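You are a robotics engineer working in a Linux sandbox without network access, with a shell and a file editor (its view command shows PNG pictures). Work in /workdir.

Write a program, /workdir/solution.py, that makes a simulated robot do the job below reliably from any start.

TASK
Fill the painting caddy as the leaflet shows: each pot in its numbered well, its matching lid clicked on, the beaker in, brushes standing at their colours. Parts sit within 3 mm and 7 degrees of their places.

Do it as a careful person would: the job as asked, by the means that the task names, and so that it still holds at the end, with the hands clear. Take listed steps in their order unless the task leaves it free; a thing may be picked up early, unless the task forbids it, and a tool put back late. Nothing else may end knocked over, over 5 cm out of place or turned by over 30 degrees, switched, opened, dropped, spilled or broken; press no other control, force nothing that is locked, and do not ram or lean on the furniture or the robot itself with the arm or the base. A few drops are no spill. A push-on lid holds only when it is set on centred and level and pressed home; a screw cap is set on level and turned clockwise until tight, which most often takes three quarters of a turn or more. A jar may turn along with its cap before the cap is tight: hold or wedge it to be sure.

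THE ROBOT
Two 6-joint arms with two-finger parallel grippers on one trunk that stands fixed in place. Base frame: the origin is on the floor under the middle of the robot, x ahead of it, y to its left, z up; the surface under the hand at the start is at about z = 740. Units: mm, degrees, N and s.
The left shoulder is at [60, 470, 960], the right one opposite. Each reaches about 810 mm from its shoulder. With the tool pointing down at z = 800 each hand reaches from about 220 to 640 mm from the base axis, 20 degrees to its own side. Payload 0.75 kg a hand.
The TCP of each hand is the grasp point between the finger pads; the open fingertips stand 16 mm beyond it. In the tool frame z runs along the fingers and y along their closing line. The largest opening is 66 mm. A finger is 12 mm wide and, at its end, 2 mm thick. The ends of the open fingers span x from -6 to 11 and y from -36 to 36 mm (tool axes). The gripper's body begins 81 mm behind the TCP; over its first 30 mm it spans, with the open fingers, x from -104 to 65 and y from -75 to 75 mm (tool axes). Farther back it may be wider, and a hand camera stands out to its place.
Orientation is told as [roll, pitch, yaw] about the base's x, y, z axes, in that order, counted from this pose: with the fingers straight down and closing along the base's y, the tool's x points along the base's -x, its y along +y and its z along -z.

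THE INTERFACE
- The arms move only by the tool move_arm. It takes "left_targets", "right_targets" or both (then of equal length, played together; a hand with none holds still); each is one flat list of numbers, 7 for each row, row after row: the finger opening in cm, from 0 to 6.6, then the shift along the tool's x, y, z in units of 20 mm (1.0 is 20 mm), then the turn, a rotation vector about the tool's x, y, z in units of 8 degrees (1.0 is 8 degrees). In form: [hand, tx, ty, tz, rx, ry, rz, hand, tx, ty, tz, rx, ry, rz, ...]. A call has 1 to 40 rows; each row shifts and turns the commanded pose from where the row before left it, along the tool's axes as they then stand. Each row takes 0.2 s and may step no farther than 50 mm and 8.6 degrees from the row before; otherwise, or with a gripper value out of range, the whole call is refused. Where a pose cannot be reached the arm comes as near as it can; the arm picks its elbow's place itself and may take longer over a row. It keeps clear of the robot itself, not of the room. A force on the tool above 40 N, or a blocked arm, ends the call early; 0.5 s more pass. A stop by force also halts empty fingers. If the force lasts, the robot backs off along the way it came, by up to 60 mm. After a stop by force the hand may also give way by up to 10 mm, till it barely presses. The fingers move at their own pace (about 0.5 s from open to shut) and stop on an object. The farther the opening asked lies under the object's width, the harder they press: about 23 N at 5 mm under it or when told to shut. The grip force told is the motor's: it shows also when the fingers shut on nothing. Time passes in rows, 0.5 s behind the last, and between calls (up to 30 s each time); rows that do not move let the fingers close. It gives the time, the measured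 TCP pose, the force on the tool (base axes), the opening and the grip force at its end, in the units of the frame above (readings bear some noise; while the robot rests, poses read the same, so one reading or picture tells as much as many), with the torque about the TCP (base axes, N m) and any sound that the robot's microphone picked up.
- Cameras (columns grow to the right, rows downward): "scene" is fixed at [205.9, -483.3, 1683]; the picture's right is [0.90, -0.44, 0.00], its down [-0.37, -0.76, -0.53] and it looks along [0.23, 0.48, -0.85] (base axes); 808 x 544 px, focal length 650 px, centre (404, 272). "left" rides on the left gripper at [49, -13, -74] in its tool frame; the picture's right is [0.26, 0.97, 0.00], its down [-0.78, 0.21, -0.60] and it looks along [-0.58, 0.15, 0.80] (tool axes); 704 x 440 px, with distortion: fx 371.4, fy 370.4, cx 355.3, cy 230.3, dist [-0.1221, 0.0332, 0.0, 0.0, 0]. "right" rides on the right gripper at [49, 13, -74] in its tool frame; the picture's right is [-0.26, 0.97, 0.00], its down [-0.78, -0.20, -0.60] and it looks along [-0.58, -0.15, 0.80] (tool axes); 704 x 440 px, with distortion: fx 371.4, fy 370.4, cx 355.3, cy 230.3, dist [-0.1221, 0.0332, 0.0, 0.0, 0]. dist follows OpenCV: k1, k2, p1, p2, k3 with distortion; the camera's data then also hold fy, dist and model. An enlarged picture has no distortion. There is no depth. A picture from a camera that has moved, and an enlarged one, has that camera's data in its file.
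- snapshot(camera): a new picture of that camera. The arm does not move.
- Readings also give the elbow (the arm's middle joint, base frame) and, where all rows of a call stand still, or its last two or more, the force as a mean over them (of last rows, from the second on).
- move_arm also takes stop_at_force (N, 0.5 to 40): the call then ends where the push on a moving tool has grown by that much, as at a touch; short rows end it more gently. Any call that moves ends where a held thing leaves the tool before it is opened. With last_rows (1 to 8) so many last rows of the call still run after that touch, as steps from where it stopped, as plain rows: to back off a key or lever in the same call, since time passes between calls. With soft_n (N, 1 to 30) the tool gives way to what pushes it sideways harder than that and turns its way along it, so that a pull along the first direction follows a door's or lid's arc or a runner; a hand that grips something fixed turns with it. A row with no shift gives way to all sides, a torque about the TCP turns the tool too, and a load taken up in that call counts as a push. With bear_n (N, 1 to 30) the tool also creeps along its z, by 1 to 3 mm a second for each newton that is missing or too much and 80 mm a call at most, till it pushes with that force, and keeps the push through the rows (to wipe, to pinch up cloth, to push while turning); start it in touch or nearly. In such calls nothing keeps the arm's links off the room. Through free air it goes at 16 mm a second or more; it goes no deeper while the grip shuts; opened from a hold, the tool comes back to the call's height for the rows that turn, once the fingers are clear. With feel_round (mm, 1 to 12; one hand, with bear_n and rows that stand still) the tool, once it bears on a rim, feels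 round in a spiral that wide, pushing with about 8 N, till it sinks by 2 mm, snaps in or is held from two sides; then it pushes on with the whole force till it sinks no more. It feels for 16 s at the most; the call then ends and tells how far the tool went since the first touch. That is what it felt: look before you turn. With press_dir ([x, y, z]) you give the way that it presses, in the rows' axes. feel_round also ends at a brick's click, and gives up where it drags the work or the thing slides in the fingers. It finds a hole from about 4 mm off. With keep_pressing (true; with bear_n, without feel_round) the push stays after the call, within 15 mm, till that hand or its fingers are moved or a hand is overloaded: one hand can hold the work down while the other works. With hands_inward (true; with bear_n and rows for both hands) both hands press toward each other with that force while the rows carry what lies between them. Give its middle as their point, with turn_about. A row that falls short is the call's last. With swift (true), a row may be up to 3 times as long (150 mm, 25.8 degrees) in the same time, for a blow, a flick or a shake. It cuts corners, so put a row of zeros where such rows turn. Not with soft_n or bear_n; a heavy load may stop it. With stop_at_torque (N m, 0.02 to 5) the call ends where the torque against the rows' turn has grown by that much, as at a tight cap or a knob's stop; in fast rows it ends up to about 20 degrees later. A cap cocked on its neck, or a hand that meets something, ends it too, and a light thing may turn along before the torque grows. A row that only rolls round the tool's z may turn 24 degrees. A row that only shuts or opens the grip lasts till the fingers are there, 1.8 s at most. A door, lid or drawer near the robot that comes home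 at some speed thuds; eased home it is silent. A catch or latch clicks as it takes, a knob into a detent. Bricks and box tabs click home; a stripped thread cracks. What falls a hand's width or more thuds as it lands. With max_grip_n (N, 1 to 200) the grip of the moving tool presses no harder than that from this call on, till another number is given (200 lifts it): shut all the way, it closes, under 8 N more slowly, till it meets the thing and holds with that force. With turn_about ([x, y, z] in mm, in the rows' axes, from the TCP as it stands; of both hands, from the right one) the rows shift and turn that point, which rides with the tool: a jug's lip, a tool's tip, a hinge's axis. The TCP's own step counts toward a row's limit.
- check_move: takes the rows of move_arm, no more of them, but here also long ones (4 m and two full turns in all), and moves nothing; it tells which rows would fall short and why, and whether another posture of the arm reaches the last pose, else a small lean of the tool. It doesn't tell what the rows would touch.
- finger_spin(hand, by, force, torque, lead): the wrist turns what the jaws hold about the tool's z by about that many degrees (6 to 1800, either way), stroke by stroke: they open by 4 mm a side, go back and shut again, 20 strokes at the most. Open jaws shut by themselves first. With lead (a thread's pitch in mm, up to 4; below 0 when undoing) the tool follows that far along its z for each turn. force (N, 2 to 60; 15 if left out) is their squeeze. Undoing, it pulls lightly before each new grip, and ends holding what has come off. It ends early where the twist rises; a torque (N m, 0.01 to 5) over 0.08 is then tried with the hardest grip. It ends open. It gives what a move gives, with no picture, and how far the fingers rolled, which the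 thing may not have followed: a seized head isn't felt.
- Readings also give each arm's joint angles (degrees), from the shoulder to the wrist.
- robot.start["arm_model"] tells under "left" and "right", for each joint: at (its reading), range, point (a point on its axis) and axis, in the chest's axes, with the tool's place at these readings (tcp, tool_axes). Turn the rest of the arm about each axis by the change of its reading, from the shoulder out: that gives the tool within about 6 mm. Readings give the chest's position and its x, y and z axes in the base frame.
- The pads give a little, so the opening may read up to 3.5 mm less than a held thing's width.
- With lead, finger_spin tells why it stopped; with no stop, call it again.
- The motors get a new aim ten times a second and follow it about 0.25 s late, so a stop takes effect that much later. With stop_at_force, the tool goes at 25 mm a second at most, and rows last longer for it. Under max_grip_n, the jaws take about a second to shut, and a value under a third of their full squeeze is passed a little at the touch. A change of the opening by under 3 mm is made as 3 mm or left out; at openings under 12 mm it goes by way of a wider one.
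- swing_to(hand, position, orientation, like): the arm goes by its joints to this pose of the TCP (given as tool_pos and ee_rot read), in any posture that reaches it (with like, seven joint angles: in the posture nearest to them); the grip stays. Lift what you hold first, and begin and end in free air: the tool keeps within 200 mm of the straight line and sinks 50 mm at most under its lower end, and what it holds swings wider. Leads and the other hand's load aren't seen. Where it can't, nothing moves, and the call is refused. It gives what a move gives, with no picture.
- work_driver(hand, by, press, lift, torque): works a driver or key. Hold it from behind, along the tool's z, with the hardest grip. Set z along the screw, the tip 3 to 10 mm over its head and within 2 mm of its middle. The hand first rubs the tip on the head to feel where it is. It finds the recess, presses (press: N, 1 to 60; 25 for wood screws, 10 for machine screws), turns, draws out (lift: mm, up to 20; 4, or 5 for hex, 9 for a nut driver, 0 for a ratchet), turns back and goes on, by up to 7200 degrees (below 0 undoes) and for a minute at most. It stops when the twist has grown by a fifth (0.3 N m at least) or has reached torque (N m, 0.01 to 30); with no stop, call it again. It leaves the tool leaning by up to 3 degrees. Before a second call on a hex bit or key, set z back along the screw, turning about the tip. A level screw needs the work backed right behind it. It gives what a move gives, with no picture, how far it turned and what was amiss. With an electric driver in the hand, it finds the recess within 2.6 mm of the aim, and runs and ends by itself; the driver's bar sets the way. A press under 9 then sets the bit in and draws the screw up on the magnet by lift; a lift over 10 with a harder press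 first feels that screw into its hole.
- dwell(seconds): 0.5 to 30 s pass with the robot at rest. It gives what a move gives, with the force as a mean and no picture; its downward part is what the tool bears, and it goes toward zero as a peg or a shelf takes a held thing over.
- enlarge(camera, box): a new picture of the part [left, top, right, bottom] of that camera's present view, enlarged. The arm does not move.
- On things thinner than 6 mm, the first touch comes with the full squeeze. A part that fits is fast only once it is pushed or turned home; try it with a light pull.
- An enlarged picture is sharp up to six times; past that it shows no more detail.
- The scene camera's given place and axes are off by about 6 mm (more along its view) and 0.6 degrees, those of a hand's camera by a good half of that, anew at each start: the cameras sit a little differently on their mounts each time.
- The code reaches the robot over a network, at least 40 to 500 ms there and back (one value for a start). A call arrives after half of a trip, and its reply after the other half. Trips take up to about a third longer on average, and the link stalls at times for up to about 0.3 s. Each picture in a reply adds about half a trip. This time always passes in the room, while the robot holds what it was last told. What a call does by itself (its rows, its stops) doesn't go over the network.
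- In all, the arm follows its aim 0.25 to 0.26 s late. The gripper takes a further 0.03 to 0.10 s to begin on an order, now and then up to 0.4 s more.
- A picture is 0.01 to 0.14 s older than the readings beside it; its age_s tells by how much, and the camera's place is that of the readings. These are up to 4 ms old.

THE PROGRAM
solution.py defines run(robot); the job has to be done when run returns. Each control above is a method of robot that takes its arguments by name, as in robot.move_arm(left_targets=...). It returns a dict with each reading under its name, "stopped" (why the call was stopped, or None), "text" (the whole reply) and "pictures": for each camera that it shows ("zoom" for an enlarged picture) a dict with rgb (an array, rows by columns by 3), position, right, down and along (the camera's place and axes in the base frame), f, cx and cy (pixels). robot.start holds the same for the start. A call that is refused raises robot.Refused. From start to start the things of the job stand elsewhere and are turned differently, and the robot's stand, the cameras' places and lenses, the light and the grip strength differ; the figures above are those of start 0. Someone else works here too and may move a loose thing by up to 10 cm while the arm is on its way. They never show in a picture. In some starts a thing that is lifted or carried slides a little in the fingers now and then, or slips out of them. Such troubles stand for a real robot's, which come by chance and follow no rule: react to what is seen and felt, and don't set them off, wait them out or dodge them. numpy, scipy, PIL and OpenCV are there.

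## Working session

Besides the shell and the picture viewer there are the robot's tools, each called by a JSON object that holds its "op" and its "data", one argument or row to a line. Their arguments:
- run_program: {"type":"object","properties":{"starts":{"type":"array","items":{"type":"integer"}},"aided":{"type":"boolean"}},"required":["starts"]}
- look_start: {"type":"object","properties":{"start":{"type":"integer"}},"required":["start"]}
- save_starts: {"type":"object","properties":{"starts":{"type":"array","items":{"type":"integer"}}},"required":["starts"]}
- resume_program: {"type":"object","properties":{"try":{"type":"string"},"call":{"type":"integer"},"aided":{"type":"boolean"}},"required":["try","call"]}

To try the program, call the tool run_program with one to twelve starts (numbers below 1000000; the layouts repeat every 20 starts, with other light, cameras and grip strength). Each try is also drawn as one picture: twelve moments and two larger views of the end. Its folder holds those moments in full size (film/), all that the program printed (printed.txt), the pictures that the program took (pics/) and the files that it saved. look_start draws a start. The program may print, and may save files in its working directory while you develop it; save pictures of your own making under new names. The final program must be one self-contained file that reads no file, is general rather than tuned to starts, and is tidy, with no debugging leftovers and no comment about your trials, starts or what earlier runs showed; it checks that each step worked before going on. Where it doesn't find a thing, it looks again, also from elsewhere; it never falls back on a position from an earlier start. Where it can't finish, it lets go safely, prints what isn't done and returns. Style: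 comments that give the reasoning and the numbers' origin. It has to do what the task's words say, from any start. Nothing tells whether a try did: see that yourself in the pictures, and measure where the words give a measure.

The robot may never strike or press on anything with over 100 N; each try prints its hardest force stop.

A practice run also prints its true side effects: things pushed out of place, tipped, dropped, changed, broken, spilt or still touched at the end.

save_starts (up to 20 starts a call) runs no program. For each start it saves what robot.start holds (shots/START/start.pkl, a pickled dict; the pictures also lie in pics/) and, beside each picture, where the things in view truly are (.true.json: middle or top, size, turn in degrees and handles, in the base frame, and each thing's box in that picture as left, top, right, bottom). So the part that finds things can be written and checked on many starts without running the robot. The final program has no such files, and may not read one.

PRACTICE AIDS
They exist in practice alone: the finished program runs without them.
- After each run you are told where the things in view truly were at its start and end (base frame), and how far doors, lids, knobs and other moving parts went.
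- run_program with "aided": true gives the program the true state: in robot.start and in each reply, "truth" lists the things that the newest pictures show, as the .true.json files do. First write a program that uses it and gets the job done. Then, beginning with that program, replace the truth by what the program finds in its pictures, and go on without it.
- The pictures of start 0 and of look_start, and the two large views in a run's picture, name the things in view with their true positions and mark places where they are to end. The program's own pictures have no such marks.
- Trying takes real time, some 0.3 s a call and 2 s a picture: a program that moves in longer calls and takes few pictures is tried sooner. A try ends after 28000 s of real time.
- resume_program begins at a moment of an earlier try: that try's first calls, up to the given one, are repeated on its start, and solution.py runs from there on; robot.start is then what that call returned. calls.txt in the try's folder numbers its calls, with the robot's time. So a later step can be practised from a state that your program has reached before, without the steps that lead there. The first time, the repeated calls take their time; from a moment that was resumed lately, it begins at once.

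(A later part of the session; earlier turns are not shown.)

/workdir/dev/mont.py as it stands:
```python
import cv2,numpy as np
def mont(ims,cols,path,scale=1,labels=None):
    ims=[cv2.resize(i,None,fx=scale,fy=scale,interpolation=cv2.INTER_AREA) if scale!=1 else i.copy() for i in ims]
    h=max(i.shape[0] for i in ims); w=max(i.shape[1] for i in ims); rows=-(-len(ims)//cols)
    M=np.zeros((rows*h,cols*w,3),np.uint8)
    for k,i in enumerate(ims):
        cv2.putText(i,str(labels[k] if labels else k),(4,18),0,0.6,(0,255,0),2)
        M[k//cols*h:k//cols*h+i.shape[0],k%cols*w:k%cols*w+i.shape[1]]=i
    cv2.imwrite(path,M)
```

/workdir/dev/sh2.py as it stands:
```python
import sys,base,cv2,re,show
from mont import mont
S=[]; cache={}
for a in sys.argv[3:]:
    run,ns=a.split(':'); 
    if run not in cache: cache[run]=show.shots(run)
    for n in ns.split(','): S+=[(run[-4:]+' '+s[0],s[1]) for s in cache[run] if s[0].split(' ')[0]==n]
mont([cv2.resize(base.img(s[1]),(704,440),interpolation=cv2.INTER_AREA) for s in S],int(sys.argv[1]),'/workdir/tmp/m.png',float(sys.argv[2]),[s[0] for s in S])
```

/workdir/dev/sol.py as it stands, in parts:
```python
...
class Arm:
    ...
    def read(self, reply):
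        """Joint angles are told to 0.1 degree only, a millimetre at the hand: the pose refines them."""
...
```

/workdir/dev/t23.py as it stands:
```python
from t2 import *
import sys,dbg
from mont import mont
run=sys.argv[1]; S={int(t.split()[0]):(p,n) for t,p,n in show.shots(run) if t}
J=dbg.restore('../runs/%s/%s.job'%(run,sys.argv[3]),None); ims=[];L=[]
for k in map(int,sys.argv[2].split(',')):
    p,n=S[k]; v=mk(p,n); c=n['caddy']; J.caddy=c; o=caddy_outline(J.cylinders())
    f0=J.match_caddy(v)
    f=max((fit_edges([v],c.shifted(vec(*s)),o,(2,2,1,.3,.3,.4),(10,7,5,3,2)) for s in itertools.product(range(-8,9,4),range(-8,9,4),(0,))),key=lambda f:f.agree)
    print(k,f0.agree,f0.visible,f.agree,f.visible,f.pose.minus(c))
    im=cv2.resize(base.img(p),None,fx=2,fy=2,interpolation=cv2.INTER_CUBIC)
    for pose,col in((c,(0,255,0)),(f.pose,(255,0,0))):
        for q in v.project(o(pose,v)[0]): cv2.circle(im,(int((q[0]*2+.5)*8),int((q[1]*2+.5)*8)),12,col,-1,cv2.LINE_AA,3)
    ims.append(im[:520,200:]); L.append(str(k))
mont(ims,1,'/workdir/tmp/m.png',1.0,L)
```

{"op": "run_program", "data": {
  "starts": [4000,4001,4002,4003,4004,4005,4006,4007,4008,4009,4010,4011]
}}

```text
start 4000: the program ran to its end; ended at 1335 s after 784 calls; force stops 0; side effects: none; picture: runs/039_start4000/film.png
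truly, at the start (base frame, mm): painting caddy middle [569.0, 119.0, 764.0], turned -90.0 degrees; yellow paint pot middle [617.0, 434.0, 758.0], turned -98.0 degrees; orange paint pot middle [412.0, 464.0, 758.0], turned -72.0 degrees; red paint pot middle [606.0, 523.0, 758.0], turned -56.0 degrees; pink paint pot middle [392.0, 295.0, 758.0], turned -135.0 degrees; purple paint pot middle [503.0, 530.0, 758.0], turned -95.0 degrees; blue paint pot middle [529.0, 384.0, 758.0], turned -33.0 degrees; green paint pot middle [448.0, 395.0, 758.0], turned -84.0 degrees; black paint pot middle [558.0, 326.0, 758.0], turned -92.0 degrees; rinse beaker middle [701.0, 379.0, 775.0], turned -99.0 degrees; teal class brush middle [624.0, -332.0, 756.0], turned -96.0 degrees; white class brush middle [620.0, -376.0, 756.0], turned -96.0 degrees; orange class brush middle [629.0, -287.0, 756.0], turned -96.0 degrees; yellow pot lid middle [525.0, -202.0, 745.0], turned -80.0 degrees; orange pot lid middle [655.0, -87.0, 745.0], turned -73.0 degrees; red pot lid middle [432.0, -4.0, 745.0], turned -113.0 degrees
truly, at the end (base frame, mm): painting caddy middle [569.0, 119.0, 764.0], turned -90.0 degrees; yellow paint pot middle [611.0, 247.0, 774.0], turned -117.0 degrees; orange paint pot middle [611.0, 191.0, 774.0], turned -110.0 degrees; red paint pot middle [611.0, 135.0, 774.0], turned -109.0 degrees; pink paint pot middle [611.0, 79.0, 774.0], turned -157.0 degrees; purple paint pot middle [542.0, 247.0, 774.0], turned -98.0 degrees; blue paint pot middle [543.0, 191.0, 774.0], turned -67.0 degrees; green paint pot middle [542.0, 135.0, 774.0], turned -107.0 degrees; black paint pot middle [542.0, 79.0, 774.0], turned -116.0 degrees; rinse beaker middle [539.0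, 3.0, 791.0], turned -136.0 degrees; teal class brush middle [621.0, 33.0, 836.0], turned -63.0 degrees; white class brush middle [621.0, 3.0, 836.0], turned -67.0 degrees; orange class brush middle [621.0, -27.0, 836.0], turned -6.0 degrees; yellow pot lid middle [611.0, 247.0, 790.0], turned -16.0 degrees; orange pot lid middle [611.0, 191.0, 790.0], turned -19.0 degrees; red pot lid middle [611.0, 135.0, 790.0], turned -107.0 degrees
A step has not worked: the orange pot is no longer before the fingers.
The caddy is filled.

start 4001: the program ran to its end; ended at 1235 s after 786 calls; force stops 0; side effects: none; picture: runs/039_start4001/film.png
truly, at the start (base frame, mm): painting caddy middle [587.0, 88.0, 764.0], turned -86.0 degrees; yellow paint pot middle [554.0, 396.0, 758.0], turned -89.0 degrees; orange paint pot middle [365.0, 422.0, 758.0], turned -115.0 degrees; red paint pot middle [458.0, 456.0, 758.0], turned -52.0 degrees; pink paint pot middle [381.0, 273.0, 758.0], turned -144.0 degrees; purple paint pot middle [599.0, 535.0, 758.0], turned -114.0 degrees; blue paint pot middle [588.0, 468.0, 758.0], turned -71.0 degrees; green paint pot middle [460.0, 366.0, 758.0], turned -136.0 degrees; black paint pot middle [508.0, 296.0, 758.0], turned -63.0 degrees; rinse beaker middle [618.0, 315.0, 775.0], turned -103.0 degrees; teal class brush middle [655.0, -314.0, 756.0], turned -120.0 degrees; white class brush middle [633.0, -352.0, 756.0], turned -120.0 degrees; orange class brush middle [678.0, -275.0, 756.0], turned -120.0 degrees; yellow pot lid middle [527.0, -227.0, 745.0], turned -91.0 degrees; orange pot lid middle [666.0, -120.0, 745.0], turned -81.0 degrees; red pot lid middle [443.0, -59.0, 745.0], turned -115.0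 degrees
truly, at the end (base frame, mm): painting caddy middle [579.0, 89.0, 764.0], turned -90.0 degrees; yellow paint pot middle [620.0, 218.0, 774.0], turned -120.0 degrees; orange paint pot middle [621.0, 161.0, 774.0], turned -148.0 degrees; red paint pot middle [621.0, 106.0, 774.0], turned -97.0 degrees; pink paint pot middle [622.0, 49.0, 774.0], turned -170.0 degrees; purple paint pot middle [553.0, 217.0, 774.0], turned -145.0 degrees; blue paint pot middle [553.0, 161.0, 774.0], turned -116.0 degrees; green paint pot middle [553.0, 105.0, 774.0], turned -157.0 degrees; black paint pot middle [554.0, 49.0, 774.0], turned -82.0 degrees; rinse beaker middle [550.0, -27.0, 791.0], turned -129.0 degrees; teal class brush middle [632.0, 4.0, 836.0], turned -35.0 degrees; white class brush middle [632.0, -26.0, 836.0], turned -97.0 degrees; orange class brush middle [632.0, -56.0, 836.0], turned -37.0 degrees; yellow pot lid middle [620.0, 218.0, 790.0], turned -34.0 degrees; orange pot lid middle [621.0, 161.0, 790.0], turned -35.0 degrees; red pot lid middle [621.0, 106.0, 790.0], turned -108.0 degrees
The caddy is filled.

start 4002: the program ran to its end; ended at 963 s after 726 calls; force stops 0; side effects: none; picture: runs/039_start4002/film.png
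truly, at the start (base frame, mm): painting caddy middle [563.0, 107.0, 764.0], turned -107.0 degrees; yellow paint pot middle [565.0, 381.0, 758.0], turned -93.0 degrees; orange paint pot middle [371.0, 372.0, 758.0], turned -109.0 degrees; red paint pot middle [641.0, 438.0, 758.0], turned -64.0 degrees; pink paint pot middle [372.0, 303.0, 758.0], turned -161.0 degrees; purple paint pot middle [500.0, 570.0, 758.0], turned -91.0 degrees; blue paint pot middle [484.0, 448.0, 758.0], turned -48.0 degrees; green paint pot middle [464.0, 387.0, 758.0], turned -90.0 degrees; black paint pot middle [524.0, 325.0, 758.0], turned -87.0 degrees; rinse beaker middle [735.0, 268.0, 775.0], turned -92.0 degrees; teal class brush middle [489.0, -322.0, 756.0], turned -101.0 degrees; white class brush middle [481.0, -365.0, 756.0], turned -101.0 degrees; orange class brush middle [498.0, -277.0, 756.0], turned -101.0 degrees; yellow pot lid middle [526.0, -185.0, 745.0], turned -71.0 degrees; orange pot lid middle [679.0, -106.0, 745.0], turned -79.0 degrees; red pot lid middle [403.0, 18.0, 745.0], turned -89.0 degrees
truly, at the end (base frame, mm): painting caddy middle [562.0, 108.0, 764.0], turned -107.0 degrees; yellow paint pot middle [639.0, 218.0, 774.0], turned -108.0 degrees; orange paint pot middle [623.0, 165.0, 774.0], turned -106.0 degrees; red paint pot middle [607.0, 111.0, 774.0], turned -79.0 degrees; pink paint pot middle [590.0, 58.0, 774.0], turned 157.0 degrees; purple paint pot middle [574.0, 237.0, 774.0], turned -128.0 degrees; blue paint pot middle [557.0, 185.0, 774.0], turned -59.0 degrees; green paint pot middle [542.0, 130.0, 774.0], turned -100.0 degrees; black paint pot middle [526.0, 77.0, 774.0], turned -126.0 degrees; rinse beaker middle [499.0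, 5.0, 791.0], turned -122.0 degrees; teal class brush middle [586.0, 11.0, 836.0], turned -36.0 degrees; white class brush middle [577.0, -19.0, 836.0], turned -62.0 degrees; orange class brush middle [569.0, -46.0, 836.0], turned -34.0 degrees; yellow pot lid middle [639.0, 218.0, 790.0], turned -7.0 degrees; orange pot lid middle [623.0, 165.0, 790.0], turned -50.0 degrees; red pot lid middle [607.0, 111.0, 790.0], turned -100.0 degrees
A step has not worked: the pink lid is no longer before the fingers.
The caddy is filled.

start 4003: the program ran to its end; ended at 1012 s after 760 calls; force stops 0; side effects: none; picture: runs/039_start4003/film.png
truly, at the start (base frame, mm): painting caddy middle [615.0, 108.0, 764.0], turned -85.0 degrees; yellow paint pot middle [407.0, 297.0, 758.0], turned -109.0 degrees; orange paint pot middle [400.0, 462.0, 758.0], turned -108.0 degrees; red paint pot middle [630.0, 518.0, 758.0], turned -79.0 degrees; pink paint pot middle [340.0, 280.0, 758.0], turned -156.0 degrees; purple paint pot middle [487.0, 511.0, 758.0], turned -103.0 degrees; blue paint pot middle [570.0, 439.0, 758.0], turned -41.0 degrees; green paint pot middle [431.0, 367.0, 758.0], turned -127.0 degrees; black paint pot middle [566.0, 359.0, 758.0], turned -80.0 degrees; rinse beaker middle [649.0, 346.0, 775.0], turned -94.0 degrees; teal class brush middle [508.0, -324.0, 756.0], turned -67.0 degrees; white class brush middle [525.0, -365.0, 756.0], turned -67.0 degrees; orange class brush middle [491.0, -283.0, 756.0], turned -67.0 degrees; yellow pot lid middle [517.0, -203.0, 745.0], turned -96.0 degrees; orange pot lid middle [663.0, -106.0, 745.0], turned -98.0 degrees; red pot lid middle [420.0, -87.0, 745.0], turned -100.0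 degrees
truly, at the end (base frame, mm): painting caddy middle [596.0, 100.0, 764.0], turned -93.0 degrees; yellow paint pot middle [644.0, 227.0, 774.0], turned -105.0 degrees; orange paint pot middle [641.0, 170.0, 774.0], turned -149.0 degrees; red paint pot middle [638.0, 114.0, 774.0], turned -86.0 degrees; pink paint pot middle [636.0, 59.0, 774.0], turned -172.0 degrees; green paint pot middle [571.0, 118.0, 774.0], turned -163.0 degrees; black paint pot middle [568.0, 62.0, 774.0], turned -107.0 degrees; rinse beaker middle [560.0, -14.0, 791.0], turned -126.0 degrees; teal class brush middle [643.0, 12.0, 836.0], turned -10.0 degrees; white class brush middle [642.0, -18.0, 836.0], turned -38.0 degrees; orange class brush middle [641.0, -48.0, 836.0], turned -38.0 degrees; yellow pot lid middle [644.0, 227.0, 790.0], turned -75.0 degrees; orange pot lid middle [641.0, 170.0, 790.0], turned -79.0 degrees; red pot lid middle [638.0, 114.0, 790.0], turned -90.0 degrees; pink pot lid middle [636.0, 59.0, 790.0], turned -65.0 degrees; blue pot lid middle [573.0, 174.0, 790.0], turned -111.0 degrees
The caddy is filled.

start 4004: the program ran to its end; ended at 1233 s after 777 calls; force stops 0; side effects: none; picture: runs/039_start4004/film.png
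truly, at the start (base frame, mm): painting caddy middle [570.0, 86.0, 764.0], turned -96.0 degrees; yellow paint pot middle [572.0, 396.0, 758.0], turned -100.0 degrees; orange paint pot middle [410.0, 386.0, 758.0], turned -128.0 degrees; red paint pot middle [412.0, 455.0, 758.0], turned -28.0 degrees; pink paint pot middle [395.0, 271.0, 758.0], turned -107.0 degrees; purple paint pot middle [402.0, 522.0, 758.0], turned -120.0 degrees; blue paint pot middle [471.0, 456.0, 758.0], turned -54.0 degrees; green paint pot middle [484.0, 336.0, 758.0], turned -142.0 degrees; black paint pot middle [557.0, 311.0, 758.0], turned -81.0 degrees; rinse beaker middle [666.0, 397.0, 775.0], turned -67.0 degrees; teal class brush middle [575.0, -321.0, 756.0], turned -72.0 degrees; white class brush middle [589.0, -363.0, 756.0], turned -72.0 degrees; orange class brush middle [561.0, -278.0, 756.0], turned -72.0 degrees; yellow pot lid middle [515.0, -183.0, 745.0], turned -97.0 degrees; orange pot lid middle [650.0, -124.0, 745.0], turned -98.0 degrees; red pot lid middle [344.0, -28.0, 745.0], turned -77.0 degrees
truly, at the end (base frame, mm): painting caddy middle [570.0, 86.0, 764.0], turned -97.0 degrees; yellow paint pot middle [627.0, 208.0, 774.0], turned -130.0 degrees; orange paint pot middle [621.0, 152.0, 774.0], turned -158.0 degrees; red paint pot middle [614.0, 97.0, 774.0], turned -76.0 degrees; pink paint pot middle [608.0, 41.0, 774.0], turned -131.0 degrees; purple paint pot middle [559.0, 216.0, 774.0], turned -171.0 degrees; blue paint pot middle [553.0, 160.0, 774.0], turned -52.0 degrees; green paint pot middle [547.0, 104.0, 774.0], turned -175.0 degrees; black paint pot middle [540.0, 49.0, 774.0], turned -120.0 degrees; rinse beaker middle [527.0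, -26.0, 791.0], turned -106.0 degrees; teal class brush middle [613.0, -6.0, 836.0], turned -57.0 degrees; white class brush middle [609.0, -35.0, 836.0], turned -67.0 degrees; orange class brush middle [606.0, -65.0, 836.0], turned -38.0 degrees; yellow pot lid middle [627.0, 208.0, 790.0], turned -45.0 degrees; orange pot lid middle [621.0, 152.0, 790.0], turned -81.0 degrees; red pot lid middle [614.0, 97.0, 790.0], turned -79.0 degrees
The caddy is filled.

start 4005: the program ran to its end; ended at 1160 s after 763 calls; force stops 0; side effects: none; picture: runs/039_start4005/film.png
truly, at the start (base frame, mm): painting caddy middle [549.0, 92.0, 764.0], turned -99.0 degrees; yellow paint pot middle [571.0, 385.0, 758.0], turned -62.0 degrees; orange paint pot middle [441.0, 460.0, 758.0], turned -107.0 degrees; red paint pot middle [556.0, 539.0, 758.0], turned -59.0 degrees; pink paint pot middle [373.0, 282.0, 758.0], turned -142.0 degrees; purple paint pot middle [360.0, 435.0, 758.0], turned -106.0 degrees; blue paint pot middle [579.0, 467.0, 758.0], turned -83.0 degrees; green paint pot middle [442.0, 349.0, 758.0], turned -145.0 degrees; black paint pot middle [544.0, 301.0, 758.0], turned -81.0 degrees; rinse beaker middle [620.0, 308.0, 775.0], turned -80.0 degrees; teal class brush middle [637.0, -318.0, 756.0], turned -117.0 degrees; white class brush middle [617.0, -357.0, 756.0], turned -117.0 degrees; orange class brush middle [658.0, -278.0, 756.0], turned -117.0 degrees; yellow pot lid middle [397.0, -170.0, 745.0], turned -94.0 degrees; orange pot lid middle [666.0, -116.0, 745.0], turned -81.0 degrees; red pot lid middle [367.0, -26.0, 745.0], turned -96.0 degrees
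truly, at the end (base frame, mm): painting caddy middle [548.0, 92.0, 764.0], turned -99.0 degrees; yellow paint pot middle [610.0, 212.0, 774.0], turned -78.0 degrees; orange paint pot middle [601.0, 157.0, 774.0], turned -150.0 degrees; red paint pot middle [592.0, 102.0, 774.0], turned -115.0 degrees; pink paint pot middle [583.0, 47.0, 774.0], turned -164.0 degrees; purple paint pot middle [543.0, 223.0, 774.0], turned -112.0 degrees; green paint pot middle [526.0, 112.0, 774.0], turned -178.0 degrees; black paint pot middle [516.0, 57.0, 774.0], turned -119.0 degrees; rinse beaker middle [500.0, -18.0, 791.0], turned -111.0 degrees; teal class brush middle [586.0, 0.0, 836.0], turned -64.0 degrees; white class brush middle [582.0, -30.0, 836.0], turned -94.0 degrees; orange class brush middle [577.0, -60.0, 836.0], turned -65.0 degrees; yellow pot lid middle [610.0, 212.0, 790.0], turned -56.0 degrees; orange pot lid middle [601.0, 157.0, 790.0], turned -63.0 degrees; red pot lid middle [592.0, 102.0, 790.0], turned -87.0 degrees; pink pot lid middle [583.0, 47.0, 790.0], turned -63.0 degrees
The caddy is filled.

start 4006: the program ran to its end; ended at 966 s after 697 calls; force stops 0; side effects: none; picture: runs/039_start4006/film.png
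truly, at the start (base frame, mm): painting caddy middle [607.0, 103.0, 764.0], turned -100.0 degrees; yellow paint pot middle [561.0, 396.0, 758.0], turned -81.0 degrees; orange paint pot middle [407.0, 358.0, 758.0], turned -96.0 degrees; red paint pot middle [632.0, 527.0, 758.0], turned -57.0 degrees; pink paint pot middle [355.0, 243.0, 758.0], turned -136.0 degrees; purple paint pot middle [399.0, 478.0, 758.0], turned -78.0 degrees; blue paint pot middle [541.0, 494.0, 758.0], turned -26.0 degrees; green paint pot middle [340.0, 341.0, 758.0], turned -147.0 degrees; black paint pot middle [441.0, 294.0, 758.0], turned -118.0 degrees; rinse beaker middle [768.0, 297.0, 775.0], turned -105.0 degrees; teal class brush middle [683.0, -337.0, 756.0], turned -87.0 degrees; white class brush middle [685.0, -381.0, 756.0], turned -87.0 degrees; orange class brush middle [680.0, -292.0, 756.0], turned -87.0 degrees; yellow pot lid middle [535.0, -213.0, 745.0], turned -94.0 degrees; orange pot lid middle [657.0, -109.0, 745.0], turned -67.0 degrees; red pot lid middle [391.0, -22.0, 745.0], turned -55.0 degrees
truly, at the end (base frame, mm): painting caddy middle [607.0, 103.0, 764.0], turned -100.0 degrees; yellow paint pot middle [670.0, 222.0, 774.0], turned -96.0 degrees; orange paint pot middle [662.0, 167.0, 774.0], turned -92.0 degrees; red paint pot middle [651.0, 112.0, 774.0], turned -80.0 degrees; pink paint pot middle [642.0, 57.0, 774.0], turned -119.0 degrees; purple paint pot middle [604.0, 234.0, 774.0], turned -102.0 degrees; blue paint pot middle [594.0, 179.0, 774.0], turned -29.0 degrees; green paint pot middle [585.0, 123.0, 774.0], turned -172.0 degrees; black paint pot middle [575.0, 69.0, 774.0], turned -159.0 degrees; rinse beaker middle [558.0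, -6.0, 791.0], turned -136.0 degrees; teal class brush middle [644.0, 9.0, 836.0], turned -67.0 degrees; white class brush middle [639.0, -20.0, 836.0], turned -95.0 degrees; orange class brush middle [634.0, -49.0, 836.0], turned -39.0 degrees; yellow pot lid middle [670.0, 222.0, 790.0], turned -36.0 degrees; orange pot lid middle [662.0, 167.0, 790.0], turned -47.0 degrees; red pot lid middle [651.0, 112.0, 790.0], turned -45.0 degrees
The caddy is filled.

start 4007: the program ran to its end; ended at 1103 s after 752 calls; force stops 0; side effects: none; picture: runs/039_start4007/film.png
truly, at the start (base frame, mm): painting caddy middle [524.0, 14.0, 764.0], turned -89.0 degrees; yellow paint pot middle [535.0, 294.0, 758.0], turned -80.0 degrees; orange paint pot middle [381.0, 339.0, 758.0], turned -136.0 degrees; red paint pot middle [602.0, 457.0, 758.0], turned -58.0 degrees; pink paint pot middle [390.0, 221.0, 758.0], turned -143.0 degrees; purple paint pot middle [440.0, 446.0, 758.0], turned -93.0 degrees; green paint pot middle [474.0, 279.0, 758.0], turned -114.0 degrees; black paint pot middle [660.0, 140.0, 758.0], turned -61.0 degrees; rinse beaker middle [623.0, 284.0, 775.0], turned -58.0 degrees; teal class brush middle [458.0, -417.0, 756.0], turned -95.0 degrees; white class brush middle [454.0, -460.0, 756.0], turned -95.0 degrees; orange class brush middle [462.0, -372.0, 756.0], turned -95.0 degrees; yellow pot lid middle [532.0, -285.0, 745.0], turned -103.0 degrees; orange pot lid middle [652.0, -120.0, 745.0], turned -66.0 degrees; red pot lid middle [391.0, -224.0, 745.0], turned -115.0 degrees; pink pot lid middle [671.0, -192.0, 745.0], turned -105.0 degrees
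truly, at the end (base frame, mm): painting caddy middle [519.0, 16.0, 764.0], turned -92.0 degrees; yellow paint pot middle [565.0, 142.0, 774.0], turned -107.0 degrees; orange paint pot middle [563.0, 86.0, 774.0], turned -165.0 degrees; red paint pot middle [561.0, 31.0, 774.0], turned -98.0 degrees; pink paint pot middle [560.0, -26.0, 774.0], turned -165.0 degrees; purple paint pot middle [497.0, 145.0, 774.0], turned -111.0 degrees; blue paint pot middle [496.0, 89.0, 774.0], turned -128.0 degrees; green paint pot middle [493.0, 33.0, 774.0], turned -149.0 degrees; black paint pot middle [492.0, -23.0, 774.0], turned -82.0 degrees; rinse beaker middle [485.0, -99.0, 791.0], turned -92.0 degrees; teal class brush middle [568.0, -71.0, 836.0], turned -39.0 degrees; white class brush middle [567.0, -101.0, 836.0], turned -67.0 degrees; orange class brush middle [566.0, -132.0, 836.0], turned -40.0 degrees; yellow pot lid middle [565.0, 142.0, 790.0], turned -47.0 degrees; orange pot lid middle [563.0, 86.0, 790.0], turned -9.0 degrees; red pot lid middle [561.0, 31.0, 790.0], turned -99.0 degrees
The caddy is filled.

start 4008: the program ran to its end; ended at 978 s after 717 calls; force stops 0; side effects: none; picture: runs/039_start4008/film.png
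truly, at the start (base frame, mm): painting caddy middle [588.0, 108.0, 764.0], turned -96.0 degrees; yellow paint pot middle [556.0, 391.0, 758.0], turned -68.0 degrees; orange paint pot middle [451.0, 460.0, 758.0], turned -96.0 degrees; red paint pot middle [634.0, 464.0, 758.0], turned -43.0 degrees; pink paint pot middle [454.0, 280.0, 758.0], turned -124.0 degrees; purple paint pot middle [553.0, 518.0, 758.0], turned -111.0 degrees; blue paint pot middle [535.0, 447.0, 758.0], turned -83.0 degrees; green paint pot middle [386.0, 264.0, 758.0], turned -103.0 degrees; black paint pot middle [475.0, 350.0, 758.0], turned -89.0 degrees; rinse beaker middle [704.0, 334.0, 775.0], turned -108.0 degrees; teal class brush middle [634.0, -327.0, 756.0], turned -67.0 degrees; white class brush middle [651.0, -368.0, 756.0], turned -67.0 degrees; orange class brush middle [616.0, -286.0, 756.0], turned -67.0 degrees; yellow pot lid middle [537.0, -175.0, 745.0], turned -74.0 degrees; orange pot lid middle [650.0, -121.0, 745.0], turned -97.0 degrees; red pot lid middle [374.0, -73.0, 745.0], turned -65.0 degrees
truly, at the end (base frame, mm): painting caddy middle [588.0, 108.0, 764.0], turned -95.0 degrees; yellow paint pot middle [642.0, 231.0, 774.0], turned -67.0 degrees; orange paint pot middle [637.0, 176.0, 774.0], turned -136.0 degrees; red paint pot middle [631.0, 120.0, 774.0], turned -93.0 degrees; pink paint pot middle [626.0, 64.0, 774.0], turned -149.0 degrees; purple paint pot middle [573.0, 238.0, 774.0], turned -156.0 degrees; blue paint pot middle [569.0, 182.0, 774.0], turned -125.0 degrees; green paint pot middle [564.0, 126.0, 774.0], turned -115.0 degrees; black paint pot middle [558.0, 71.0, 774.0], turned -126.0 degrees; rinse beaker middle [547.0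, -5.0, 791.0], turned -141.0 degrees; teal class brush middle [631.0, 18.0, 836.0], turned -34.0 degrees; white class brush middle [629.0, -12.0, 836.0], turned -38.0 degrees; orange class brush middle [626.0, -42.0, 836.0], turned -39.0 degrees; yellow pot lid middle [642.0, 231.0, 790.0], turned -19.0 degrees; orange pot lid middle [637.0, 176.0, 790.0], turned -65.0 degrees; red pot lid middle [631.0, 120.0, 790.0], turned -69.0 degrees
A step has not worked: the green lid is no longer before the fingers.
The caddy is filled.

start 4009: the program ran to its end; ended at 1857 s after 1283 calls; force stops 0; side effects: none; picture: runs/039_start4009/film.png
truly, at the start (base frame, mm): painting caddy middle [575.0, 106.0, 764.0], turned -114.0 degrees; yellow paint pot middle [621.0, 428.0, 758.0], turned -60.0 degrees; orange paint pot middle [410.0, 390.0, 758.0], turned -71.0 degrees; red paint pot middle [631.0, 534.0, 758.0], turned -43.0 degrees; pink paint pot middle [369.0, 211.0, 758.0], turned -153.0 degrees; purple paint pot middle [526.0, 569.0, 758.0], turned -89.0 degrees; blue paint pot middle [544.0, 457.0, 758.0], turned -59.0 degrees; green paint pot middle [426.0, 334.0, 758.0], turned -109.0 degrees; black paint pot middle [573.0, 362.0, 758.0], turned -60.0 degrees; rinse beaker middle [696.0, 393.0, 775.0], turned -99.0 degrees; teal class brush middle [483.0, -338.0, 756.0], turned -99.0 degrees; white class brush middle [477.0, -381.0, 756.0], turned -99.0 degrees; orange class brush middle [490.0, -293.0, 756.0], turned -99.0 degrees; yellow pot lid middle [532.0, -193.0, 745.0], turned -83.0 degrees; orange pot lid middle [670.0, -123.0, 745.0], turned -78.0 degrees; red pot lid middle [417.0, -119.0, 745.0], turned -121.0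 degrees
truly, at the end (base frame, mm): painting caddy middle [574.0, 106.0, 764.0], turned -113.0 degrees; yellow paint pot middle [663.0, 207.0, 774.0], turned -65.0 degrees; orange paint pot middle [641.0, 156.0, 774.0], turned -88.0 degrees; red paint pot middle [619.0, 104.0, 774.0], turned -68.0 degrees; pink paint pot middle [597.0, 52.0, 774.0], turned -152.0 degrees; purple paint pot middle [601.0, 234.0, 774.0], turned -123.0 degrees; blue paint pot middle [579.0, 183.0, 774.0], turned -87.0 degrees; green paint pot middle [557.0, 131.0, 774.0], turned -109.0 degrees; black paint pot middle [535.0, 79.0, 774.0], turned -74.0 degrees; teal class brush middle [588.0, 7.0, 836.0], turned -33.0 degrees; white class brush middle [576.0, -21.0, 836.0], turned -63.0 degrees; orange class brush middle [565.0, -48.0, 836.0], turned -36.0 degrees; yellow pot lid middle [663.0, 207.0, 790.0], turned -34.0 degrees; orange pot lid middle [641.0, 156.0, 790.0], turned 1.0 degrees; red pot lid middle [619.0, 104.0, 790.0], turned -65.0 degrees; pink pot lid middle [597.0, 52.0, 790.0], turned -50.0 degrees
A step has not worked: the white beaker does not go in.
A step has not worked: the white beaker does not go in.
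A step has not worked: the white beaker does not go in.
A step has not worked: the white beaker does not go in.
A step has not worked: the white beaker does not go in.
A step has not worked: the white beaker does not go in.
A step has not worked: the white beaker does not go in.
A step has not worked: the white beaker does not go in.
A step has not worked: the white beaker does not go in.
A step has not worked: the white beaker does not go in.
A step has not worked: the white beaker does not go in.
A step has not worked: the white beaker does not go in.
A step has not worked: the white beaker does not go in.
A step has not worked: the white beaker does not go in.
A step has not worked: the white beaker does not go in.
A step has not worked: the white beaker does not go in.
Not in place: white beaker.

start 4010: the program ran to its end; ended at 1067 s after 729 calls; force stops 0; side effects: none; picture: runs/039_start4010/film.png
truly, at the start (base frame, mm): painting caddy middle [628.0, 90.0, 764.0], turned -91.0 degrees; yellow paint pot middle [545.0, 383.0, 758.0], turned -77.0 degrees; orange paint pot middle [443.0, 460.0, 758.0], turned -118.0 degrees; red paint pot middle [580.0, 527.0, 758.0], turned -34.0 degrees; pink paint pot middle [449.0, 217.0, 758.0], turned -127.0 degrees; purple paint pot middle [343.0, 469.0, 758.0], turned -132.0 degrees; blue paint pot middle [618.0, 450.0, 758.0], turned -84.0 degrees; green paint pot middle [450.0, 368.0, 758.0], turned -143.0 degrees; black paint pot middle [492.0, 307.0, 758.0], turned -74.0 degrees; rinse beaker middle [766.0, 301.0, 775.0], turned -98.0 degrees; teal class brush middle [560.0, -314.0, 756.0], turned -121.0 degrees; white class brush middle [538.0, -352.0, 756.0], turned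 -121.0 degrees; orange class brush middle [583.0, -276.0, 756.0], turned -121.0 degrees; yellow pot lid middle [503.0, -56.0, 745.0], turned -71.0 degrees; orange pot lid middle [679.0, -111.0, 745.0], turned -83.0 degrees; red pot lid middle [328.0, -35.0, 745.0], turned -84.0 degrees
truly, at the end (base frame, mm): painting caddy middle [601.0, 97.0, 764.0], turned -104.0 degrees; yellow paint pot middle [673.0, 211.0, 774.0], turned -89.0 degrees; orange paint pot middle [659.0, 157.0, 774.0], turned -130.0 degrees; red paint pot middle [646.0, 103.0, 774.0], turned -57.0 degrees; pink paint pot middle [633.0, 49.0, 774.0], turned -145.0 degrees; purple paint pot middle [606.0, 228.0, 774.0], turned -156.0 degrees; blue paint pot middle [593.0, 173.0, 774.0], turned -96.0 degrees; green paint pot middle [580.0, 119.0, 774.0], turned -148.0 degrees; black paint pot middle [567.0, 64.0, 774.0], turned -104.0 degrees; rinse beaker middle [544.0, -8.0, 791.0], turned -129.0 degrees; teal class brush middle [631.0, 2.0, 836.0], turned -42.0 degrees; white class brush middle [624.0, -28.0, 836.0], turned -70.0 degrees; orange class brush middle [617.0, -57.0, 836.0], turned -38.0 degrees; yellow pot lid middle [673.0, 211.0, 790.0], turned -32.0 degrees; orange pot lid middle [659.0, 157.0, 790.0], turned -19.0 degrees; red pot lid middle [646.0, 103.0, 790.0], turned -38.0 degrees
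The caddy is filled.

start 4011: the program ran to its end; ended at 998 s after 698 calls; force stops 0; side effects: none; picture: runs/039_start4011/film.png
truly, at the start (base frame, mm): painting caddy middle [605.0, 101.0, 764.0], turned -70.0 degrees; yellow paint pot middle [531.0, 386.0, 758.0], turned -78.0 degrees; orange paint pot middle [410.0, 423.0, 758.0], turned -78.0 degrees; red paint pot middle [600.0, 521.0, 758.0], turned -69.0 degrees; pink paint pot middle [394.0, 310.0, 758.0], turned -117.0 degrees; purple paint pot middle [350.0, 501.0, 758.0], turned -101.0 degrees; blue paint pot middle [679.0, 435.0, 758.0], turned -88.0 degrees; green paint pot middle [594.0, 433.0, 758.0], turned -152.0 degrees; black paint pot middle [551.0, 323.0, 758.0], turned -51.0 degrees; rinse beaker middle [644.0, 326.0, 775.0], turned -88.0 degrees; teal class brush middle [427.0, -314.0, 756.0], turned -123.0 degrees; white class brush middle [403.0, -351.0, 756.0], turned -123.0 degrees; orange class brush middle [452.0, -277.0, 756.0], turned -123.0 degrees; yellow pot lid middle [401.0, -55.0, 745.0], turned -98.0 degrees; orange pot lid middle [690.0, -117.0, 745.0], turned -86.0 degrees; red pot lid middle [345.0, -28.0, 745.0], turned -91.0 degrees
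truly, at the end (base frame, mm): painting caddy middle [577.0, 88.0, 764.0], turned -81.0 degrees; yellow paint pot middle [598.0, 222.0, 774.0], turned -92.0 degrees; orange paint pot middle [607.0, 166.0, 774.0], turned -114.0 degrees; red paint pot middle [616.0, 111.0, 774.0], turned -107.0 degrees; pink paint pot middle [625.0, 55.0, 774.0], turned -143.0 degrees; purple paint pot middle [531.0, 210.0, 774.0], turned -121.0 degrees; blue paint pot middle [540.0, 155.0, 774.0], turned -119.0 degrees; green paint pot middle [548.0, 100.0, 774.0], turned -179.0 degrees; black paint pot middle [557.0, 45.0, 774.0], turned -71.0 degrees; rinse beaker middle [566.0, -31.0, 791.0], turned -119.0 degrees; teal class brush middle [642.0, 12.0, 836.0], turned -37.0 degrees; white class brush middle [647.0, -18.0, 836.0], turned -67.0 degrees; orange class brush middle [653.0, -47.0, 836.0], turned -37.0 degrees; yellow pot lid middle [598.0, 222.0, 790.0], turned -65.0 degrees; orange pot lid middle [607.0, 166.0, 790.0], turned -36.0 degrees; red pot lid middle [616.0, 111.0, 790.0], turned -79.0 degrees
The caddy is filled.
```

```bash
cd /workdir/dev; grep -n "===== white beaker" ../runs/039_start4009/log.txt | head -3; awk '/===== white beaker/{c++} c>=1 && c<=2' ../runs/039_start4009/log.txt | cut -c1-170 | head -70
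```

```text
332:[568] ===== white beaker
352:[602] ===== white beaker
372:[635] ===== white beaker
[568] ===== white beaker
[570]   hover 94 94 [ 0.59 -0.72 -1.72] white
[570] fetch white beaker [-6.92 51.19 61.79  0.   39.03  0.  ] [-46.03  48.54  63.33   0.    40.12  -0.  ]
[572]   close 96 97 [ 0.32  0.07  0.22  0.04 -0.02 -0.  ]
[576]   shut [ 0.81  0.92 -0.04] 50.2
[579]   hold 71 80 0 0 [ 0.2   0.74  0.44  0.4  -0.43 -0.  ] 50.2
[579]   caddy_in 17 20 [-0.23  0.1   0.88 -0.21  0.06  0.17]
[581] caddy 118 119 [-1.07  0.83  0.43 -0.07  0.07  0.43]
[583]   hold 71 80 0 0 [ 0.01  0.01  0.02  0.03 -0.01 -0.  ] 50.2
[583]   caddy_in 18 23 [-0.42 -1.06  0.4  -0.09  0.04  0.07]
[585] caddy 118 118 [ 0.05 -0.03 -0.08 -0.13  0.11 -0.07]
[587]   hold 72 80 0 0 [-0.02 -0.01  0.02 -0.03  0.03  0.  ] 50.2
[587]   caddy_in 18 21 [-0.11 -1.    0.39 -0.08  0.04  0.  ]
[589] caddy 119 119 [ 0.31  0.04 -0.09 -0.21  0.12 -0.03]
[591]   hold 73 80 0 0 [ 0.02  0.    0.02  0.01 -0.01  0.  ] 50.2
[591]   caddy_in 17 21 [-0.54 -1.02  0.28 -0.06 -0.02 -0.06]
[593] caddy 118 118 [-0.56  0.17 -0.11 -0.08  0.07 -0.09]
[593] TROUBLE the white beaker does not go in
[597]   hold 71 80 0 0 [ 0.07 -0.02 -0.04  0.02 -0.03 -0.  ] 50.2
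[599]   pushed 1.5 [ 0.02 -0.89 -0.17] [-1.1 -0.8  5.8] 50.2 False
[602] ===== white beaker
[604]   hover 94 94 [-0.03  0.38  0.03] white
[604] fetch white beaker [-36.04  27.02 108.48   0.    16.49  -0.  ] [-46.03  48.41  63.57   0.    40.01  -0.  ]
[606]   close 98 100 [-0.27 -0.5  -0.02 -0.05  0.01  0.  ]
[609]   shut [ 0.42  1.5  -0.38] 50.2
[612]   hold 70 79 0 0 [-0.45 -0.49 -0.07 -0.53  0.33  0.  ] 50.2
[612]   caddy_in 17 21 [ 0.08 -1.29  0.39 -0.06  0.02  0.01]
[614] caddy 118 118 [ 0.69 -0.01  0.15 -0.12  0.09 -0.02]
[616]   hold 71 79 0 0 [ 0.02 -0.01  0.03  0.   -0.02  0.  ] 50.2
[616]   caddy_in 15 19 [-0.65 -1.09  0.25 -0.08  0.05  0.02]
[618] caddy 116 118 [-0.42 -0.1   0.05 -0.04  0.19 -0.03]
[620]   hold 71 79 0 0 [ 0.03  0.01  0.05 -0.   -0.04 -0.  ] 50.2
[620]   caddy_in 17 20 [-0.19 -1.32  0.4  -0.05 -0.02 -0.06]
[622] caddy 116 116 [-0.19  0.19  0.03 -0.21  0.07 -0.09]
[624]   hold 71 79 0 0 [-0.01  0.03  0.04  0.02  0.01  0.  ] 50.2
[624]   caddy_in 17 20 [-0.26 -1.28  0.2  -0.06  0.05  0.01]
[626] caddy 119 119 [ 0.44  0.01  0.01 -0.18  0.08 -0.1 ]
[626] TROUBLE the white beaker does not go in
[630]   hold 72 79 0 0 [ 0.09 -0.02 -0.04  0.03 -0.06 -0.  ] 50.2
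[632]   pushed 1.5 [ 0.31  0.25 -0.  ] [-2.3 -0.1  5.2] 50.2 False
```

```bash
cd /workdir/dev; python3 t23.py 039_start4009 579,583 black_lid; cp ../tmp/m.png ../tmp/m1.png; cat > t36.py <<'E'
import glob,re,numpy as np,collections
R=collections.defaultdict(list)
for d in sorted(glob.glob('../runs/03[2-9]*')):
    try: L=open(d+'/log.txt').read().splitlines()
    except: continue
    cur=''
    for a,l in zip(L,L[1:]):
        if '=====' in l: cur=l.split()[-1]
        m=re.match(r'\[(\d+)\]   caddy_in (\d+) (\d+) \[(.*?)\]',l)
        if m and '  hold' in a and '4009' not in d: R[cur].append((int(m[2]),int(m[3]),d[8:],m[1],m[4]))
for k,v in R.items():
    print(k,len(v),np.percentile([x[0] for x in v],[0,2,10,50]))
    for x in sorted(v)[:10]: print('   ',x)
E
python3 t36.py
```

```text
pot 520 [ 35.    51.38  67.   109.  ]
    (35, 35, '036_start3029', '85', '-0.19 -0.11 -0.7  -0.1   0.14 -0.04')
    (38, 45, '037_start3034', '97', '-0.45  0.31 -0.35  0.01  0.04  0.08')
    (40, 47, '036_start3029', '142', '-0.45 -0.58 -0.16 -0.07 -0.1   0.07')
    (42, 46, '039_start4004', '204', ' 0.42  0.31 -0.21  0.08  0.   -0.02')
    (42, 54, '039_start4006', '186', '-0.5  -0.44 -0.28 -0.1   0.04  0.14')
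    (45, 49, '036_start3034', '100', ' 0.05  0.25 -0.16  0.02 -0.04  0.01')
    (45, 50, '033_start3026', '118', '-0.14 -0.45 -0.32 -0.06 -0.12  0.04')
    (46, 49, '038_start3034', '97', '-0.18  0.13 -0.34  0.03 -0.01 -0.  ')
    (46, 54, '039_start4005', '204', '-0.81 -0.15  0.06 -0.14 -0.07  0.17')
    (50, 56, '036_start3046', '119', '-0.72 -0.23 -1.07 -0.1   0.02  0.07')
lid 386 [10.  14.  22.5 75. ]
    (10, 13, '036_start3029', '379', '-0.73 -0.43 -0.35 -0.06  0.03  0.03')
    (13, 13, '033_start3027', '316', ' 0.53 -0.54  0.06 -0.02  0.   -0.  ')
    (13, 13, '036_start3029', '496', ' 0.17 -0.67  0.1   0.03 -0.02 -0.1 ')
    (13, 13, '036_start3031', '288', '-0.39 -0.28 -0.09 -0.01  0.    0.03')
    (13, 14, '032_start3017', '317', ' 0.22 -0.24  0.04  0.01 -0.   -0.05')
    (13, 14, '036_start3036', '399', ' 0.58 -0.28  0.19  0.04 -0.04 -0.01')
    (13, 14, '039_start4004', '344', ' 0.86  0.14  0.1   0.04  0.   -0.04')
    (14, 14, '032_start3011', '308', ' 0.93 -0.67  0.16  0.04 -0.   -0.11')
    (14, 14, '033_start3027', '278', ' 0.37 -0.6   0.08  0.02 -0.01 -0.06')
    (14, 14, '039_start4011', '256', ' 0.61 -0.45  0.1   0.03 -0.   -0.03')
beaker 56 [26.  31.1 45.  54. ]
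    (26, 31, '036_start3029', '637', '-0.46 -0.73  0.24 -0.09  0.03  0.06')
    (31, 38, '032_start3009', '599', ' 0.35 -0.86  0.55 -0.04  0.03  0.06')
    (32, 40, '038_start3009', '253', '-0.14 -0.8   0.5  -0.08 -0.    0.03')
    (36, 41, '035_start3022', '125', '-0.08  0.19 -0.15 -0.01 -0.01 -0.02')
    (44, 53, '036_start3032', '552', ' 0.59 -0.01  0.48 -0.07 -0.07 -0.01')
    (45, 47, '033_start3026', '706', ' 0.09 -0.09 -0.92  0.12  0.16 -0.02')
    (45, 48, '033_start3022', '543', ' 0.84 -0.2  -0.23  0.04  0.06  0.01')
    (45, 50, '039_start4004', '591', ' 0.11  1.17 -0.63  0.1   0.07 -0.08')
    (45, 53, '036_start3032', '539', '-0.02 -0.21  0.15 -0.05 -0.02  0.03')
    (45, 54, '039_start4005', '585', ' 0.11  0.04 -0.25  0.02  0.02  0.  ')
brush 152 [ 27.    96.06 102.   122.5 ]
    (27, 151, '035_start3022', '239', '-0.99 -3.14  0.39 -0.07  0.03  0.11')
    (93, 107, '033_start3020', '710', '-0.93  0.19 -0.4   0.04  0.03  0.03')
    (95, 107, '032_start3015', '709', '-0.68  0.07 -0.16 -0.01  0.01  0.06')
    (96, 105, '033_start3015', '770', '-0.85  0.15 -0.26 -0.02  0.04  0.04')
    (99, 107, '032_start3016', '737', '-0.11 -0.44  0.17  0.01 -0.01  0.02')
    (99, 113, '039_start4011', '649', ' 0.01 -0.46 -0.16  0.02 -0.04  0.01')
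    (100, 107, '033_start3025', '689', ' 0.23  0.84 -0.14  0.04  0.06 -0.04')
    (100, 108, '033_start3022', '648', ' 1.    0.09 -0.15 -0.06 -0.    0.03')
    (100, 116, '032_start3011', '728', ' 0.18 -0.36 -0.22  0.1  -0.02 -0.05')
    (101, 113, '039_start4011', '668', '-0.16 -0.63 -0.12  0.02 -0.04  0.05')
 1 [79. 79. 79. 79.]
    (79, 79, '034_start3015', '10', '-1.09  0.83 -0.38 -0.05 -0.12  0.05')Traceback (most recent call last):
  File "/workdir/dev/t23.py", line 7, in <module>
    p,n=S[k]; v=mk(p,n); c=n['caddy']; J.caddy=c; o=caddy_outline(J.cylinders())
                                                    ~~~~~~~~~~~~~^^^^^^^^^^^^^^^
TypeError: caddy_outline() missing 2 required positional arguments: 'view' and 'covers'
```

View /workdir/tmp/m1.png

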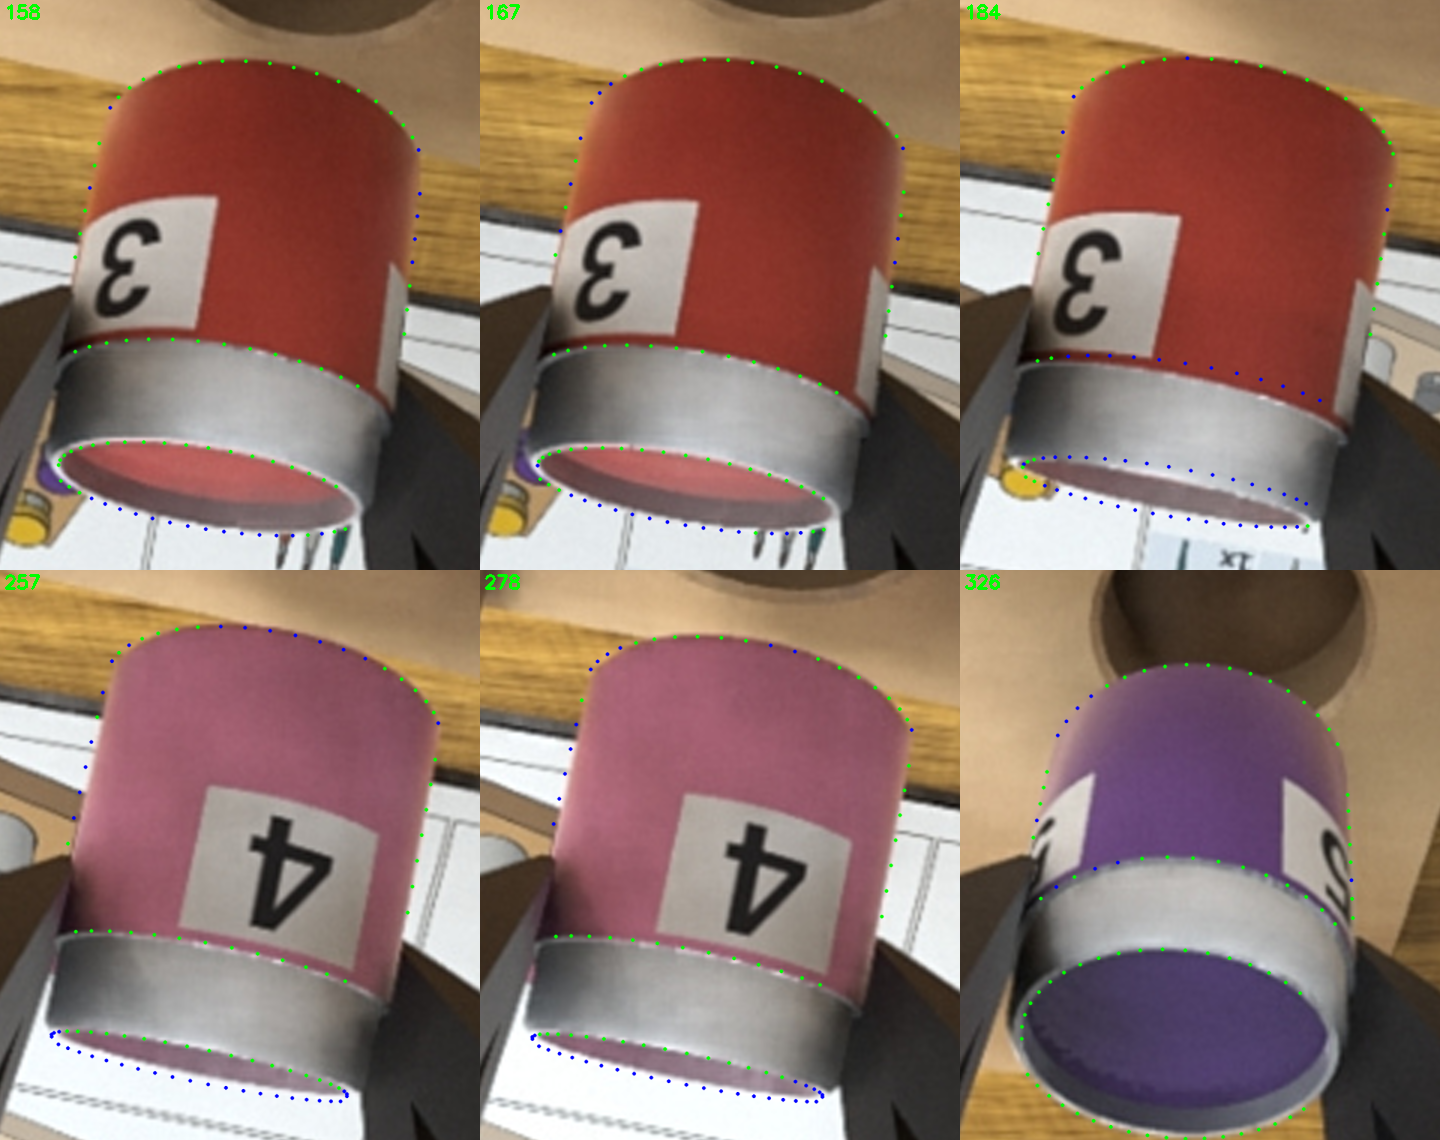

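```bash
cd /workdir/dev; python3 sh2.py 2 0.8 039_start4009:579,581 039_start4004:591 039_start4011:256
```

```text
(no output)
```

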